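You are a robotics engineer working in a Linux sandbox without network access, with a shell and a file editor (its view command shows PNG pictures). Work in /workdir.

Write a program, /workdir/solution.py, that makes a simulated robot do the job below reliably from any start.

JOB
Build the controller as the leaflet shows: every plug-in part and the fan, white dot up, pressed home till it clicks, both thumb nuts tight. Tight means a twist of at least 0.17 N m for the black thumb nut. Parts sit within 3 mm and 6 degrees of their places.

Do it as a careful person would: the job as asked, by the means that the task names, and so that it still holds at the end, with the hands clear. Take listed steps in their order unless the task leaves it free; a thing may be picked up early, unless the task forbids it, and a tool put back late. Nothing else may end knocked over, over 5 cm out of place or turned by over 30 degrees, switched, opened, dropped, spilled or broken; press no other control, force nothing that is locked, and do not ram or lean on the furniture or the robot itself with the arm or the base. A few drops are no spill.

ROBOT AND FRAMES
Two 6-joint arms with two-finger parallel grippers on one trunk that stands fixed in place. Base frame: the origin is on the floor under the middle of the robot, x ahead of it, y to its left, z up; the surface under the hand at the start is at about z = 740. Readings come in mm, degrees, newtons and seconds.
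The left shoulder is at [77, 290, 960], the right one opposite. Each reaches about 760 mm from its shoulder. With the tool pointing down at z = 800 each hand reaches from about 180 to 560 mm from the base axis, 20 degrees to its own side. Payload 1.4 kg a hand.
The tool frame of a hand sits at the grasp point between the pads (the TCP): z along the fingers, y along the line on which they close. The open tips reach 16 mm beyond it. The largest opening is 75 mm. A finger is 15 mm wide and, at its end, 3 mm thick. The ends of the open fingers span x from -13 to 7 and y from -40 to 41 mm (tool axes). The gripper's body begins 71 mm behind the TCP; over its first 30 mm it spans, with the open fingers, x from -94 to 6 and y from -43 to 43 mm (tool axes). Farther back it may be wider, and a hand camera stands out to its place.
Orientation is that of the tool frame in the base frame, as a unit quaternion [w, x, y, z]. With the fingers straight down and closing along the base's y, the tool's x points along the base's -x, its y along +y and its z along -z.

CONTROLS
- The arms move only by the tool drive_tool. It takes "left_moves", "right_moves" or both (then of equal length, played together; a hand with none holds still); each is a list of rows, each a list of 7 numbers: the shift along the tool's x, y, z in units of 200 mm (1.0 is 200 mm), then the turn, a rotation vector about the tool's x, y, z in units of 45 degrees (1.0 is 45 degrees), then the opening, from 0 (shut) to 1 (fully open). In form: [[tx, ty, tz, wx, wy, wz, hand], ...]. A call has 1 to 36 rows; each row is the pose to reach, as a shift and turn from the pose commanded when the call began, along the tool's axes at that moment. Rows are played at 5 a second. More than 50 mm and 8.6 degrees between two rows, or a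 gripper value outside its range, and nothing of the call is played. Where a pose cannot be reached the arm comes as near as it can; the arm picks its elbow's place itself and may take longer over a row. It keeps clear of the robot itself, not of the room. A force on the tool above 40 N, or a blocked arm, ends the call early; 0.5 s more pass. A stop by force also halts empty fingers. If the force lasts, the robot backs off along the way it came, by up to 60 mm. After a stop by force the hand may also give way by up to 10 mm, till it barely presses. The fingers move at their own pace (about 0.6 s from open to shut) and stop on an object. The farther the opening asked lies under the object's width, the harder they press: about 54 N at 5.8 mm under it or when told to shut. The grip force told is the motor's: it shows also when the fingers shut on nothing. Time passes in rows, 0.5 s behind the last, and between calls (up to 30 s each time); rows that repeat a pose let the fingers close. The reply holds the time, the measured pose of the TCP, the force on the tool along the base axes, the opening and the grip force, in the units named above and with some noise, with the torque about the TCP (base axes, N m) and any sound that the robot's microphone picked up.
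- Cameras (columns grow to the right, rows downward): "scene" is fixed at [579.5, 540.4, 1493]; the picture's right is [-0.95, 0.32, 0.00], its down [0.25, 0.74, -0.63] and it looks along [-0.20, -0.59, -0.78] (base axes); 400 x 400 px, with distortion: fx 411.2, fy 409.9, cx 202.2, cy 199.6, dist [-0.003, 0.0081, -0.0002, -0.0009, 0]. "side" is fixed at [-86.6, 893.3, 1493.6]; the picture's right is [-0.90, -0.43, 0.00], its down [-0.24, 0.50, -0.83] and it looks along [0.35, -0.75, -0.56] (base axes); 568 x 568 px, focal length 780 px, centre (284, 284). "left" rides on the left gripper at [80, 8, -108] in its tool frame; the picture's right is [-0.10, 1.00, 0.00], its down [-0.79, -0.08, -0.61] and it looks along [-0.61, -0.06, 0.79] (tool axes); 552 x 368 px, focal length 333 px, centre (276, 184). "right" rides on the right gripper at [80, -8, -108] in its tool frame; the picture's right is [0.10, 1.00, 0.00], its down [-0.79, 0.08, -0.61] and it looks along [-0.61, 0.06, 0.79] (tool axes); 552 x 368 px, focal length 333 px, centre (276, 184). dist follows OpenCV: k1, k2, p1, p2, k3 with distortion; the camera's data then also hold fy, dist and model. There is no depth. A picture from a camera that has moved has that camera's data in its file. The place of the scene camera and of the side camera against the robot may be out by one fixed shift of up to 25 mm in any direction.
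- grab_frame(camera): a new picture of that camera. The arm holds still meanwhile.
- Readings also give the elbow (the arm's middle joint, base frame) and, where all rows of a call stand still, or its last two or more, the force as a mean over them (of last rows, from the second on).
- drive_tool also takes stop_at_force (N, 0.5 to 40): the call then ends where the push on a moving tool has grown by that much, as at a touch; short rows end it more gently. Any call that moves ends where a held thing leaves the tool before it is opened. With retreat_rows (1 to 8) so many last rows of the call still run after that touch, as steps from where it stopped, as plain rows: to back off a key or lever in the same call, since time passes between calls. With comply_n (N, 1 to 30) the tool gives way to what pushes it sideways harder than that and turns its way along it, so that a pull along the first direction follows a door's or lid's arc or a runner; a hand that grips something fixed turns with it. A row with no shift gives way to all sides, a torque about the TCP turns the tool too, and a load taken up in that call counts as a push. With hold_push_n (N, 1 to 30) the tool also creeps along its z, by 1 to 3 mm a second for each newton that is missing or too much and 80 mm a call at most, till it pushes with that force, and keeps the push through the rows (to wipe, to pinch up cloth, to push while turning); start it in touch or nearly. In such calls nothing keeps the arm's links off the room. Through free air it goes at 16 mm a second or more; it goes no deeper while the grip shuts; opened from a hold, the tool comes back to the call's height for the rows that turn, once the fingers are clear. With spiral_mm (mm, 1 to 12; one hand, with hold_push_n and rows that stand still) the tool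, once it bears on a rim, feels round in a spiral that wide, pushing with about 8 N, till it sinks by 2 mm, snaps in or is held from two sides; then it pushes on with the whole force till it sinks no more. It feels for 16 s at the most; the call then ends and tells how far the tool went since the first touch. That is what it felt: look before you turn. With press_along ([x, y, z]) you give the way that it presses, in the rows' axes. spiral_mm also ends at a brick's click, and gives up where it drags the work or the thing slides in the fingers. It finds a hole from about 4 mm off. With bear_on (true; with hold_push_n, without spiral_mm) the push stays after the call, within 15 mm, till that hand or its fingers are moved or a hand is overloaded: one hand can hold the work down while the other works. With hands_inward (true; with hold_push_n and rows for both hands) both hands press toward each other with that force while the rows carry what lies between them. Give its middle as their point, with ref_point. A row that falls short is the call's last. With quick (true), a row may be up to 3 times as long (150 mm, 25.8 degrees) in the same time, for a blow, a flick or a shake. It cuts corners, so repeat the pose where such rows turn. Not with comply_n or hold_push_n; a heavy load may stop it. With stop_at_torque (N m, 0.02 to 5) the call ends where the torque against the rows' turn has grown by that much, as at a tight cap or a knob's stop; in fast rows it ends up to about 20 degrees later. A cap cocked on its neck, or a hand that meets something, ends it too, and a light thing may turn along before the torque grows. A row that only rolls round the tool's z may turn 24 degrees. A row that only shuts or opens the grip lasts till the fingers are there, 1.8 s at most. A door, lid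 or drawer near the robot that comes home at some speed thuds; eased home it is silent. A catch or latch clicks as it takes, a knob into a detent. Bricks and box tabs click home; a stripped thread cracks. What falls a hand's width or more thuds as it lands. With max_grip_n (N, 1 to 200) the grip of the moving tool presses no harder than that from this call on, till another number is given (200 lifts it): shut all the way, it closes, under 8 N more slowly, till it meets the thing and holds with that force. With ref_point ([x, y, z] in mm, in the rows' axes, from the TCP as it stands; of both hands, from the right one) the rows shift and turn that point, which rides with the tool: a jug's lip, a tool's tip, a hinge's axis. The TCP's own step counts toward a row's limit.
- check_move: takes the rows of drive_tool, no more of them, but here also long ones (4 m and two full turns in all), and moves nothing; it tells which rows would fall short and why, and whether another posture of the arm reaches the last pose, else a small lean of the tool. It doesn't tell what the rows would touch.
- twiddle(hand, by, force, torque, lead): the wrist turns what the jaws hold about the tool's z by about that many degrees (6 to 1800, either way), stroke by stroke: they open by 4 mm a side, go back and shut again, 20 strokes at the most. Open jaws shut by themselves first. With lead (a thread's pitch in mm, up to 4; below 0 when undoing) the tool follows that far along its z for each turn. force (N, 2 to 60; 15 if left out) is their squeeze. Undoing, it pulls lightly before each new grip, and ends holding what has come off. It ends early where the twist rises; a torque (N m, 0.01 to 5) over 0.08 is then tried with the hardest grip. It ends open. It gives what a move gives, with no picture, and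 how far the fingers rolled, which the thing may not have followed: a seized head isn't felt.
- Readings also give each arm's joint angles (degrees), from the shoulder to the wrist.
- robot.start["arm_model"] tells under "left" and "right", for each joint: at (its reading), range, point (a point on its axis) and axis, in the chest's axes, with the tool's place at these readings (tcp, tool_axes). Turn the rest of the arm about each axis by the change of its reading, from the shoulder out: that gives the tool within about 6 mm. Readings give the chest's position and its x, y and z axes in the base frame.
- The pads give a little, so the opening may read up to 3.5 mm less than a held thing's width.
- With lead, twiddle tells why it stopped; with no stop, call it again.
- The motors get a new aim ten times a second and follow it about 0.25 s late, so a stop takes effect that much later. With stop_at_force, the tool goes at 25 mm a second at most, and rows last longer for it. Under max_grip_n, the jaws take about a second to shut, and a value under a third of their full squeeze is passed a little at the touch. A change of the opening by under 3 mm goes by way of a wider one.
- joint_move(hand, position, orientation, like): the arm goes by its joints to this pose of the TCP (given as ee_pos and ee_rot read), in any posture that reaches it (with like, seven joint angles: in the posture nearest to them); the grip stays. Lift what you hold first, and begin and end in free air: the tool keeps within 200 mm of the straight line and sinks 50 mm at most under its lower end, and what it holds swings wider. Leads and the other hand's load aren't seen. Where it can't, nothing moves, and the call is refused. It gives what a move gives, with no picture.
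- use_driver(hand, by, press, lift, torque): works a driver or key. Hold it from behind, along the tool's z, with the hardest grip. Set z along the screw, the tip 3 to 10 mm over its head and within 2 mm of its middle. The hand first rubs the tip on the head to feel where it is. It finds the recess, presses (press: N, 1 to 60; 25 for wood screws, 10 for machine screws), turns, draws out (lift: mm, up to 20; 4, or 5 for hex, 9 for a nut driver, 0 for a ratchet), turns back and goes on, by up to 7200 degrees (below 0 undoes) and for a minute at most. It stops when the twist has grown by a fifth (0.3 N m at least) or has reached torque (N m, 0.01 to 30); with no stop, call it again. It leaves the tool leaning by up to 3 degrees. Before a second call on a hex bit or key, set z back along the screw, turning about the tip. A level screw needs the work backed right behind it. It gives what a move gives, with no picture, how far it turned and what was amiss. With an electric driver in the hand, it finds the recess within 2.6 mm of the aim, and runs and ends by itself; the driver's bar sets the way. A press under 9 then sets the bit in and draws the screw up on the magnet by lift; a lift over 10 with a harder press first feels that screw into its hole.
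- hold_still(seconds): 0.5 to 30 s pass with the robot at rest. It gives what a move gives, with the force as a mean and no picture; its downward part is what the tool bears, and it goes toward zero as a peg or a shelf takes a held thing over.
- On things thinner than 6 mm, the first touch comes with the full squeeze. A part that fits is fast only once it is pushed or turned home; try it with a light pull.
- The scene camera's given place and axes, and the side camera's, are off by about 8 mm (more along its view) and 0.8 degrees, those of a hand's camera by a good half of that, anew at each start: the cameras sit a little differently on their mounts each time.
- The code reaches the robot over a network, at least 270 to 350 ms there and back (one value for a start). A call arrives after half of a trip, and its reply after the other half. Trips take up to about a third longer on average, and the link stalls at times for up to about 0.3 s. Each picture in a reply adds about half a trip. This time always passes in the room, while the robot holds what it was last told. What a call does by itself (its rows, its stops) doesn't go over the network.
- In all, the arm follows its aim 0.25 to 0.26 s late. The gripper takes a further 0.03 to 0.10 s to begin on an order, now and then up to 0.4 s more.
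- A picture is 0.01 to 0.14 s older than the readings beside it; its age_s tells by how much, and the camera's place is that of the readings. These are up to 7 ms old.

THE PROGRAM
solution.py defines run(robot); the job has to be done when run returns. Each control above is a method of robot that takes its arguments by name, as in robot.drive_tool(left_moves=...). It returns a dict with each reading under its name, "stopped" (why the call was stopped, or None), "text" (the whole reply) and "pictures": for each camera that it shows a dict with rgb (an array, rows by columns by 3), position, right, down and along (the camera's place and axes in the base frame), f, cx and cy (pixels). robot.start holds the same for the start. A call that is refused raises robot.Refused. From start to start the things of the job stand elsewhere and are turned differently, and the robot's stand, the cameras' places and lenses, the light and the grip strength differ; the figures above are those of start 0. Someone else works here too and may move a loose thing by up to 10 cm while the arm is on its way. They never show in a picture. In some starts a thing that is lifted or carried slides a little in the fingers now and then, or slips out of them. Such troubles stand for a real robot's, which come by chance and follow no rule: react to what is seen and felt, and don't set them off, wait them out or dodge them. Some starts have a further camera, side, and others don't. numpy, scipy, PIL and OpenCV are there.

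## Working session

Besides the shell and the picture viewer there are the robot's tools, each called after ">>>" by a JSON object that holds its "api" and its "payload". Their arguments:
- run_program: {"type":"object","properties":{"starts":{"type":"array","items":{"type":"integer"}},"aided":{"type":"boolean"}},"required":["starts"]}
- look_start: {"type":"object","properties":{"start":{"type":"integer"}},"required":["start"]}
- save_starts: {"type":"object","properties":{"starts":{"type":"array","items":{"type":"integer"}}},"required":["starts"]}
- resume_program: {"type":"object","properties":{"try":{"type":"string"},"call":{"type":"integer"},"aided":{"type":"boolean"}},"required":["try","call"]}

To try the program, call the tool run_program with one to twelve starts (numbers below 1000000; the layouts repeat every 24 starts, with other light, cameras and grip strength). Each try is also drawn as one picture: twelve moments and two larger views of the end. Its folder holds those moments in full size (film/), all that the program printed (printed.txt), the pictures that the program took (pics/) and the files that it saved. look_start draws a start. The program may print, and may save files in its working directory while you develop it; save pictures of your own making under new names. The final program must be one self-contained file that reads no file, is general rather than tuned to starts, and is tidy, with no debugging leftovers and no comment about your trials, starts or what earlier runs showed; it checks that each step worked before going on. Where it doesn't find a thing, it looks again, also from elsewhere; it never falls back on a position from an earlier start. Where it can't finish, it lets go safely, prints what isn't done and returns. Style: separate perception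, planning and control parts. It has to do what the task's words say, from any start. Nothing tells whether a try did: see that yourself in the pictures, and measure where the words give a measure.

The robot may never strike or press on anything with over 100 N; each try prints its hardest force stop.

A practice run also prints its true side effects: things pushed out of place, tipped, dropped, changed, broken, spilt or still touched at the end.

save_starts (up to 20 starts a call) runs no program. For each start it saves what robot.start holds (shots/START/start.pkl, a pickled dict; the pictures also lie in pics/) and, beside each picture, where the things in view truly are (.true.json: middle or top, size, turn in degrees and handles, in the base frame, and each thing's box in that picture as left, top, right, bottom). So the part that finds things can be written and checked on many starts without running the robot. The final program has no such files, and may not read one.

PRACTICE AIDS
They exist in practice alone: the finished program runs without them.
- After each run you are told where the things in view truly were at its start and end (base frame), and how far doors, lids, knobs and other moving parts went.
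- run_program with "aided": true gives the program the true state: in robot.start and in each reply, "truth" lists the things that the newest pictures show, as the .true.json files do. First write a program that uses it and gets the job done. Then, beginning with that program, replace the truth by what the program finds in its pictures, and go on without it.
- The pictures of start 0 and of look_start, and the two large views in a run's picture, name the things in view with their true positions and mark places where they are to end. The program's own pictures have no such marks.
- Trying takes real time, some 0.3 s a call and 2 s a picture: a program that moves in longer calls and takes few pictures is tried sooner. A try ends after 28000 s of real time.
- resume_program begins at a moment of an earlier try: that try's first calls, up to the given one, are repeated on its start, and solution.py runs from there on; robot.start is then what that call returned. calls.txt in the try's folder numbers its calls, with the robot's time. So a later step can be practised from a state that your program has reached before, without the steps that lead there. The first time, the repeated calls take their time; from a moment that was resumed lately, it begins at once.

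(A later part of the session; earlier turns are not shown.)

View /workdir/pics/m.png

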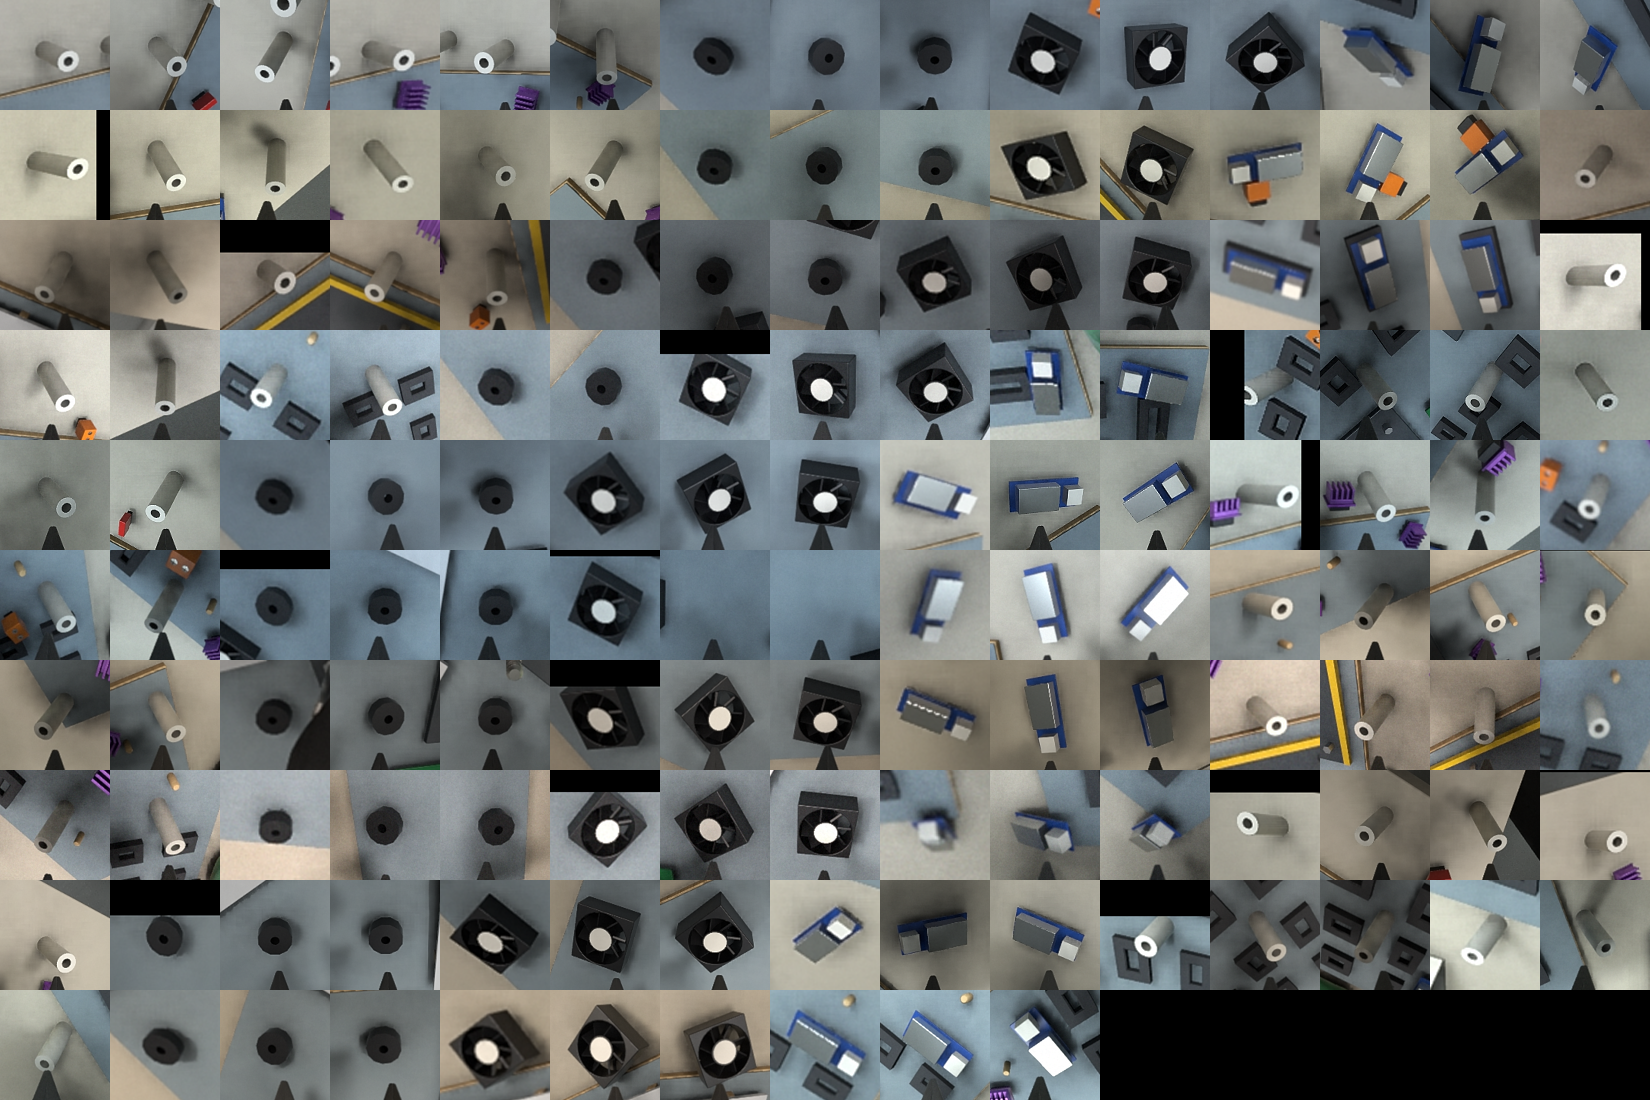

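```bash
cd /workdir/dev; ls -la . src; wc -l src/*; cat build.py lib.py; cat src/00_head.py src/10_geometry.py src/20_arm.py
```

```text
.:
total 1556
drwxr-xr-x 4 agent agent   4096 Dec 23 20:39 .
drwxr-xr-x 7 agent agent   4096 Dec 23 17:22 ..
-rw-r--r-- 1 agent agent   1187 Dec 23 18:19 aid.py
-rw-r--r-- 1 agent agent   4455 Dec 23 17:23 base0.py
-rw-r--r-- 1 agent agent  17317 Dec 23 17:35 board.pkl
-rw-r--r-- 1 agent agent    278 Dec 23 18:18 build.py
-rw-r--r-- 1 agent agent    684 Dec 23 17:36 cal0.pkl
-rw-r--r-- 1 agent agent    244 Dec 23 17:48 cal18.pkl
-rw-r--r-- 1 agent agent  88183 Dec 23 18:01 cams.pkl
-rw-r--r-- 1 agent agent   1442 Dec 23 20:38 cov.py
-rw-r--r-- 1 agent agent   1424 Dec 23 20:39 cov2.py
-rw-r--r-- 1 agent agent    363 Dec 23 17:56 fingers.pkl
-rw-r--r-- 1 agent agent   1524 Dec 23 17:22 k0.py
-rw-r--r-- 1 agent agent   1375 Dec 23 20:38 l1.py
-rw-r--r-- 1 agent agent   1667 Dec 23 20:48 lib.py
-rw-r--r-- 1 agent agent   1276 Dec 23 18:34 lib_old.py
-rw-r--r-- 1 agent agent   1257 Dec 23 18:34 m1.py
-rw-r--r-- 1 agent agent    701 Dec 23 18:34 m10.py
-rw-r--r-- 1 agent agent   2586 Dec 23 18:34 m11.py
-rw-r--r-- 1 agent agent   2747 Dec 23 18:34 m12.py
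-rw-r--r-- 1 agent agent   2694 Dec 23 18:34 m13.py
-rw-r--r-- 1 agent agent   3938 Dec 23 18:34 m14.py
-rw-r--r-- 1 agent agent   1855 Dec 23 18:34 m15.py
-rw-r--r-- 1 agent agent   2512 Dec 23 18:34 m16.py
-rw-r--r-- 1 agent agent   2033 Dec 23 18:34 m2.py
-rw-r--r-- 1 agent agent    839 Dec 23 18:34 m3.py
-rw-r--r-- 1 agent agent   3513 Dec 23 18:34 m4.py
-rw-r--r-- 1 agent agent   1846 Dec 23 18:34 m5.py
-rw-r--r-- 1 agent agent   2684 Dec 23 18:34 m6.py
-rw-r--r-- 1 agent agent   2357 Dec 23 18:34 m7.py
-rw-r--r-- 1 agent agent   2344 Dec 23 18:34 m8.py
-rw-r--r-- 1 agent agent    957 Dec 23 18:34 m9.py
-rw-r--r-- 1 agent agent 203264 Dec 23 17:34 mask_005_start0_left.npy
-rw-r--r-- 1 agent agent 203264 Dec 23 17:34 mask_005_start0_right.npy
-rw-r--r-- 1 agent agent 203264 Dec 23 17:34 mask_006_start13_left.npy
-rw-r--r-- 1 agent agent 203264 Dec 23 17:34 mask_006_start13_right.npy
-rw-r--r-- 1 agent agent 203264 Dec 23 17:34 mask_006_start3_left.npy
-rw-r--r-- 1 agent agent 203264 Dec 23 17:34 mask_006_start3_right.npy
-rw-r--r-- 1 agent agent    724 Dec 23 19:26 n1.py
-rw-r--r-- 1 agent agent   1350 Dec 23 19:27 n2.py
-rw-r--r-- 1 agent agent  29102 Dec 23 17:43 others.pkl
-rw-r--r-- 1 agent agent   1911 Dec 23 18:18 p1.py
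-rwxr-xr-x 1 agent agent    510 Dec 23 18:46 pr.sh
-rwxr-xr-x 1 agent agent    273 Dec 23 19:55 sh.sh
-rw-r--r-- 1 agent agent    775 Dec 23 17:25 sheet.py
-rw-r--r-- 1 agent agent    671 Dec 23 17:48 show_truth.py
drwxr-xr-x 2 agent agent   4096 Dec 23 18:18 src
drwxr-xr-x 2 agent agent   4096 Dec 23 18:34 src_old
-rw-r--r-- 1 agent agent   1538 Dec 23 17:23 t1.py
-rw-r--r-- 1 agent agent   1659 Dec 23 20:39 t10.py
-rw-r--r-- 1 agent agent   1957 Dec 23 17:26 t2.py
-rw-r--r-- 1 agent agent   2665 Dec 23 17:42 t3.py
-rw-r--r-- 1 agent agent   2172 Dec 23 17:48 t4.py
-rw-r--r-- 1 agent agent   5590 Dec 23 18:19 t5.py
-rw-r--r-- 1 agent agent   2922 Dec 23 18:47 t6.py
-rw-r--r-- 1 agent agent   3419 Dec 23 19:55 t7.py
-rw-r--r-- 1 agent agent    889 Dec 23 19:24 t8.py
-rw-r--r-- 1 agent agent    609 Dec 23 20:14 t9.py
-rw-r--r-- 1 agent agent   4064 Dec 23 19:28 tj.py
-rw-r--r-- 1 agent agent   1125 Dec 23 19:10 tr0.py
-rw-r--r-- 1 agent agent    625 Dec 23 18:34 v1.py

src:
total 88
drwxr-xr-x 2 agent agent  4096 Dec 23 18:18 .
drwxr-xr-x 4 agent agent  4096 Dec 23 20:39 ..
-rw-r--r-- 1 agent agent   307 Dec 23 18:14 00_head.py
-rw-r--r-- 1 agent agent  7629 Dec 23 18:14 10_geometry.py
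-rw-r--r-- 1 agent agent  4738 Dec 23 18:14 20_arm.py
-rw-r--r-- 1 agent agent  6578 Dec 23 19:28 30_shapes.py
-rw-r--r-- 1 agent agent 13071 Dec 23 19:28 40_edges.py
-rw-r--r-- 1 agent agent  8215 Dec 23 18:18 50_world.py
-rw-r--r-- 1 agent agent 14069 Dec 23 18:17 60_planning.py
-rw-r--r-- 1 agent agent  4953 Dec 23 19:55 70_control.py
   11 src/00_head.py
  215 src/10_geometry.py
   99 src/20_arm.py
  117 src/30_shapes.py
  235 src/40_edges.py
  161 src/50_world.py
  248 src/60_planning.py
  105 src/70_control.py
 1191 total
import sys,glob
s=''.join(open(f).read() for f in sorted(glob.glob('/workdir/dev/src/*.py')))
for t in sys.argv[1:]: s+='\n\n'+open('/workdir/dev/'+t).read()
open('/workdir/solution.py','w').write(s.rstrip()+'\n')
compile(s,'solution','exec');print(len(s.splitlines()),'lines')
import glob,sys,pickle,time
for _f in sorted(glob.glob('/workdir/dev/src/*.py')): exec(compile(open(_f).read(),_f,'exec'))
from sheet import sheet
from scipy.optimize import least_squares
np.set_printoptions(precision=2,suppress=True,linewidth=170)
def camT(p):
    R=np.array([p['right'],p['down'],p['along']]).T;u,_,v=np.linalg.svd(R)
    return pose(u@v,p['position'])
def zoom(pic,outs,Xs,s=3,pad=12,bb=None,gamma=.7,size=None):
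    ats=[o.locate(X)[1] for o,X in zip(outs,Xs)]
    if bb is None:
        al=np.vstack(ats);lo=np.maximum(al.min(0)-pad,0).astype(int);hi=np.minimum(al.max(0)+pad,[551,367]).astype(int)
    else: lo,hi=np.array(bb[:2]).astype(int).clip(0),np.array(bb[2:]).astype(int)
    im=(255*(pic.rgb[lo[1]:hi[1],lo[0]:hi[0]].clip(0,255)/255)**gamma).astype(np.uint8)
    if size: s=min(size[0]/im.shape[1],size[1]/im.shape[0])
    im=cv2.resize(im,None,fx=s,fy=s,interpolation=cv2.INTER_CUBIC)
    for o,X,at in zip(outs,Xs,ats):
        e=np.abs(o.misfit(X)[0]) if hasattr(o,'found') else np.zeros(len(at));t=o.trust if hasattr(o,'found') else np.ones(len(at))
        for p,ee,tt in zip(at,e,t):
            cv2.circle(im,tuple(int(v) for v in ((p-lo+.5)*s-.5)*16),16,(255,255,0) if ee<.6 and tt>.1 else (255,0,0),-1,cv2.LINE_AA,4)
    return im
DATA=[26,30,32,33,34,36,42,43,45,46]
def data(s): return pickle.load(open(f'/workdir/runs/019_start{s}/data.pkl','rb'))
def crop(rec,P,mm=40,size=110):
    p=Picture(rec['data']);c=apply(inv(rec['camera']),P);u=p.project(c);r=mm*p.f/c[2]
    M=np.array([[2*r/size,0,u[0]-r],[0,2*r/size,u[1]-r]]);return cv2.warpAffine(rec['data']['rgb'],M,(size,size),flags=cv2.INTER_CUBIC|cv2.WARP_INVERSE_MAP)
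"""Builds the sorter controller as its leaflet shows.

Layout of this file: geometry, the arms' kinematics, shapes of the things, perception, planning, control, the job.
Lengths are in mm and angles in degrees; a pose is a 4 x 4 matrix.
"""
import functools
import itertools

import cv2
import numpy as np

# ======================================================================================================================
# Geometry
# ======================================================================================================================

RAD = np.pi / 180
UP = np.array([0.0, 0.0, 1.0])


def rot(vector):
    return cv2.Rodrigues(np.asarray(vector, float) * RAD)[0]


def rx(angle):
    return rot([angle, 0, 0])


def ry(angle):
    return rot([0, angle, 0])


def rz(angle):
    return rot([0, 0, angle])


def rotvec(R):
    v = np.array([R[2, 1] - R[1, 2], R[0, 2] - R[2, 0], R[1, 0] - R[0, 1]]) / 2
    s, c = np.linalg.norm(v), (np.trace(R) - 1) / 2
    if s < 1e-4:
        return v / RAD if c > 0 else cv2.Rodrigues(np.ascontiguousarray(R))[0].ravel() / RAD
    return v * (np.arctan2(s, c) / s / RAD)


def pose(R=None, p=(0, 0, 0)):
    T = np.eye(4)
    T[:3, 3] = p
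    if R is not None:
        T[:3, :3] = R
    return T


def shift(x=0.0, y=0.0, z=0.0):
    return pose(None, (x, y, z))


def about(R, point):
    """A rotation about a point."""
    return pose(R, point - R @ point)


def flat(x, y, z, yaw):
    return pose(rz(yaw), (x, y, z))


def inv(T):
    return pose(T[:3, :3].T, -T[:3, :3].T @ T[:3, 3])


def apply(T, points):
    return np.asarray(points, float) @ T[:3, :3].T + T[:3, 3]


def apply_each(poses, points):
    """The points as each of a stack of poses carries them."""
    return points @ poses[:, :3, :3].transpose(0, 2, 1) + poses[:, None, :3, 3]


def twist(T):
    """Shift and rotation vector of a pose, as six numbers."""
    return np.r_[T[:3, 3], rotvec(T[:3, :3])]


def untwist(x):
    return pose(rot(x[3:]), x[:3])


def skew(v):
    return np.array([[0, -v[2], v[1]], [v[2], 0, -v[0]], [-v[1], v[0], 0]])


def adjoint(T):
    """Carries a small twist from the frame T into the frame in which T is given."""
    A = np.zeros((6, 6))
    A[:3, :3] = A[3:, 3:] = T[:3, :3]
    A[:3, 3:] = skew(T[:3, 3]) @ T[:3, :3] * RAD
    return A


def spread(*sigmas, frame=None):
    """The covariance of a twist with these standard deviations; `frame` is the rotation into the axes they refer to."""
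    R = np.kron(np.eye(2), np.eye(3) if frame is None else frame[:3, :3])
    return R.T @ np.diag(np.square(sigmas, dtype=float)) @ R


def unit(v):
    v = np.asarray(v, float)
    return v / np.maximum(np.linalg.norm(v, axis=-1, keepdims=True), 1e-12)


def wrap(angle, period=360.0):
    return (angle + period / 2) % period - period / 2


def yaw_of(T):
    return np.arctan2(T[1, 0], T[0, 0]) / RAD


def angle_between(a, b):
    return np.arccos(np.clip(unit(a) @ unit(b), -1, 1)) / RAD


def turn_onto(a, b):
    """The shortest rotation that takes direction a to direction b."""
    axis = np.cross(a, b)
    if np.linalg.norm(axis) < 1e-9:
        axis = np.cross(a, [0.3, 0.5, 0.8])
    return rot(unit(axis) * angle_between(a, b))


def blend(A, B, share):
    return pose(A[:3, :3] @ rot(share * rotvec(A[:3, :3].T @ B[:3, :3])), A[:3, 3] + share * (B[:3, 3] - A[:3, 3]))


def from_quaternion(q):
    w, x, y, z = unit(q)
    return np.eye(3) + 2 * w * skew([x, y, z]) + 2 * skew([x, y, z]) @ skew([x, y, z])


class Solid:
    """A convex solid spanned by two matching rings of corners."""

    def __init__(self, ring_a, ring_b, stuff):
        n = len(ring_a)
        self.stuff = stuff
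        self.corners = np.array([*ring_a, *ring_b], float)
        faces = [list(range(n)), list(range(n, 2 * n))] + [[i, (i + 1) % n, n + (i + 1) % n, n + i] for i in range(n)]
        middle = self.corners.mean(0)
        self.planes = []
        for face in faces:
            ring = self.corners[face]
            normal = unit(np.cross(ring, np.roll(ring, -1, 0)).sum(0))
            normal *= np.sign(normal @ (ring.mean(0) - middle))
            self.planes.append([*normal, (ring @ normal).max()])
        self.edges = []
        for i in range(n):
            j = (i + 1) % n
            self.edges += [(i, j, 0, 2 + i), (n + i, n + j, 1, 2 + i), (j, n + j, 2 + i, 2 + j)]


def prism(outline, z0, z1, stuff):
    return Solid([(x, y, z0) for x, y in outline], [(x, y, z1) for x, y in outline], stuff)


def box(x, y, length, width, z0, z1, stuff):
    return prism([(x + i * length / 2, y + j * width / 2) for i, j in ((1, 1), (-1, 1), (-1, -1), (1, -1))], z0, z1, stuff)


def rod(x, y, diameter, z0, z1, stuff, sides=16, turn=0.0):
    angles = np.arange(sides) * 2 * np.pi / sides + turn * RAD
    return prism(np.c_[x + diameter / 2 * np.cos(angles), y + diameter / 2 * np.sin(angles)], z0, z1, stuff)


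def walls(x, y, length, width, thickness, z0, z1, stuff, funnel=0.0):
    """Four walls round an opening; their tops slope inward by the depth of the funnel."""
    section = ((0, z0), (thickness, z0), (thickness, z1 - funnel), (0, z1))
    solids = []
    for s in (1, -1):
        solids.append(Solid(*[[(x + e * length / 2, y + s * (width / 2 - d), z) for d, z in section] for e in (1, -1)], stuff))
        solids.append(Solid(*[[(x + s * (length / 2 - d), y + e * width / 2, z) for d, z in section] for e in (1, -1)], stuff))
    return solids


class Shape:
    """A rigid thing made of convex solids."""

    def __init__(self, solids):
        self.solids = solids
        self.stuff = np.array([s.stuff for s in solids] + [OTHER])
        self.corners = np.vstack([s.corners for s in solids])
        self.planes = np.vstack([s.planes for s in solids])
        self.first_plane = np.cumsum([0] + [len(s.planes) for s in solids])[:-1]
        first_corner = np.cumsum([0] + [len(s.corners) for s in solids])
        self.edges = np.vstack([np.array(s.edges) + [c, c, p, p] for s, c, p in zip(solids, first_corner, self.first_plane)])
        self.edge_owner = np.concatenate([np.full(len(s.edges), k) for k, s in enumerate(solids)])
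        self.low, self.high = self.corners.min(0), self.corners.max(0)
        self.middle = (self.low + self.high) / 2
        self.radius = np.linalg.norm(self.high - self.middle)

    def points(self):
        """Points along all edges, a few millimetres apart."""
        a, b = self.corners[self.edges[:, 0]], self.corners[self.edges[:, 1]]
        step = np.clip(self.radius / 30, 2.5, 6)
        points = np.vstack([self.corners] + [np.linspace(p, q, int(np.linalg.norm(q - p) / step) + 2) for p, q in zip(a, b)])
        return points[np.unique(np.round(points / step), axis=0, return_index=True)[1]]

    def cast(self, origin, rays):
        """For each ray from the origin: the solid that it hits first (-1 for none), and at which multiple of the ray."""
        slope = (self.planes[:, :3] @ rays.T).astype(np.float32)
        slope[np.abs(slope) < 1e-9] = 1e-9
        t = (self.planes[:, 3] - self.planes[:, :3] @ origin).astype(np.float32)[:, None] / slope
        enter = np.maximum.reduceat(np.where(slope < 0, t, -np.inf), self.first_plane)
        leave = np.minimum.reduceat(np.where(slope > 0, t, np.inf), self.first_plane)
        enter[(enter > leave) | (enter < 0)] = np.inf
        depth = enter.min(0)
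        return np.where(np.isfinite(depth), enter.argmin(0), -1), depth

    def distance(self, points):
        """A lower bound of each point's distance from the shape; below zero inside."""
        planes, listed = self.planes.astype(np.float32), points.reshape(-1, 3).astype(np.float32)
        least = np.full(len(listed), np.inf, np.float32)
        for some in np.split(planes, self.first_plane[1:]):
            np.minimum(least, (some[:, :3] @ listed.T - some[:, 3:]).max(0), out=least)
        return least.reshape(points.shape[:-1])


# ======================================================================================================================
# The arms' kinematics
# ======================================================================================================================

HANDS = ('left', 'right')
SIDE = {'left': 1, 'right': -1}
DOWN = np.diag([-1.0, 1.0, -1.0])
SHOULDER = {hand: np.array([60, 300 * SIDE[hand], 960.0]) for hand in HANDS}
SQUARE_POSTURE = np.array([0, 0, 90, 90, 90, 0.0])
JOINT_LOW = np.array([-100, -70, 27, -84, 12, -113.0])
JOINT_HIGH = np.array([110, 110, 160, 84, 168, 113.0])
WRIST_IN_TOOL = np.array([-44.0, 0.0, -166.3])
UPPER_ARM, FOREARM, WRIST_LINK = 264.0, np.array([245.0, 0.0, 60.0]), 74.0
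FULL_OPENING = 75.0


def joint_axes(hand):
    s = SIDE[hand]
    return np.array([[0, 0, -s], [0, 1, 0], [0, 1, 0], [0, 1, 0], [s, 0, 0], [0, 0, s]], float)


def link_frames(hand, joints):
    """The frames behind the six joints, and last the tool's."""
    offsets = (SHOULDER[hand], [20, 0, 0], [0, 0, UPPER_ARM], FOREARM, [0, 0, -WRIST_LINK], [0, 0, 0])
    T, frames = np.eye(4), []
    for axis, offset, angle in zip(joint_axes(hand), offsets, joints - SQUARE_POSTURE):
        T = T @ pose(rot(axis * angle), offset)
        frames.append(T)
    return frames + [T @ pose(DOWN, -DOWN @ WRIST_IN_TOOL)]


def tool_pose(hand, joints):
    return link_frames(hand, joints)[-1]


def joints_for(hand, T):
    """The joint angles (elbow up) that put the tool at a pose, or at each of a stack; the arm is straight if it is too far."""
    s, M = SIDE[hand], T[..., :3, :3] @ DOWN
    wrist = T[..., :3, 3] + T[..., :3, :3] @ WRIST_IN_TOOL - SHOULDER[hand]
    heading = np.arctan2(wrist[..., 1], wrist[..., 0])
    cos, sin = np.cos(heading)[..., None], np.sin(heading)[..., None]
    ahead, across = cos * M[..., 0, :] + sin * M[..., 1, :], cos * M[..., 1, :] - sin * M[..., 0, :]
    pitch = np.arctan2(ahead[..., 2], M[..., 2, 2])
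    swing, roll = np.arcsin(np.clip(-across[..., 2], -1, 1)), np.arctan2(across[..., 0], across[..., 1])
    out = np.hypot(wrist[..., 0], wrist[..., 1]) - 20 + WRIST_LINK * np.sin(pitch)
    rise = wrist[..., 2] + WRIST_LINK * np.cos(pitch)
    span, forearm = np.hypot(out, rise), np.linalg.norm(FOREARM)
    shoulder = np.arctan2(out, rise) - np.arccos(np.clip((UPPER_ARM ** 2 + span ** 2 - forearm ** 2) / (2 * UPPER_ARM * span), -1, 1))
    elbow = np.arccos(np.clip((span ** 2 - UPPER_ARM ** 2 - forearm ** 2) / (2 * UPPER_ARM * forearm), -1, 1))
    elbow = elbow - np.arctan2(FOREARM[0], FOREARM[2])
    return SQUARE_POSTURE + np.stack([-s * heading, shoulder, elbow, pitch - shoulder - elbow, s * swing, s * roll], -1) / RAD


def strain(joints):
    """Near 0 for an easy posture, about 1 at a joint's limit, infinite beyond it."""
    room = np.minimum(joints - JOINT_LOW, JOINT_HIGH - joints)
    return np.where(room.min(-1) >= 0, np.exp(-np.maximum(room, 0) / [10, 10, 14, 7, 10, 8]).sum(-1), np.inf)


def camera_mount(hand):
    """The hand camera's nominal pose in the tool frame."""
    along = unit([-0.6095, -0.0595 * SIDE[hand], 0.7905])
    right = unit([-along[1] / along[0], 1, 0])
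    return pose(np.array([right, np.cross(along, right), along]).T, [79.7, 7.8 * SIDE[hand], -107.8])


class ArmModel:
    """Tells where a hand truly is at given joint readings.

    Its errors: six lasting joint offsets, six that pass with the posture, a twist of the shoulder and one of the hand."""

    SIGMAS = np.array([2.0] * 6 + [0.2] * 6 + [2, 2, 2, 0.4, 0.4, 0.4] + [1.2, 1.2, 1.2, 0.3, 0.3, 0.3])
    PASSING = slice(6, 12)

    def __init__(self, hand):
        self.hand = hand
        self.errors = np.zeros(len(self.SIGMAS))
        self.eye = camera_mount(hand)

    def terms(self):
        lasting, passing, shoulder, wrist = self.errors.reshape(4, 6)
        return shift(*SHOULDER[self.hand]) @ untwist(shoulder) @ shift(*-SHOULDER[self.hand]), lasting + passing, untwist(wrist)

    def true_pose(self, joints):
        stand, offsets, wrist = self.terms()
        return stand @ tool_pose(self.hand, joints + offsets) @ wrist

    def joints_for(self, T):
        stand, offsets, wrist = self.terms()
        joints = joints_for(self.hand, inv(stand) @ T @ inv(wrist))
        return np.where(joints[..., 2:3] > 14, joints - offsets, 0.0)

    def jacobian(self, joints):
        """The tool's twist, in its own frame, for a change of each error."""
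        *frames, tool = link_frames(self.hand, joints + self.terms()[1])
        turns = np.array([adjoint(inv(tool) @ frame)[:, 3:] @ axis for frame, axis in zip(frames, joint_axes(self.hand))]).T
        return np.hstack([turns, turns, adjoint(inv(tool) @ shift(*SHOULDER[self.hand])), np.eye(6)])
```

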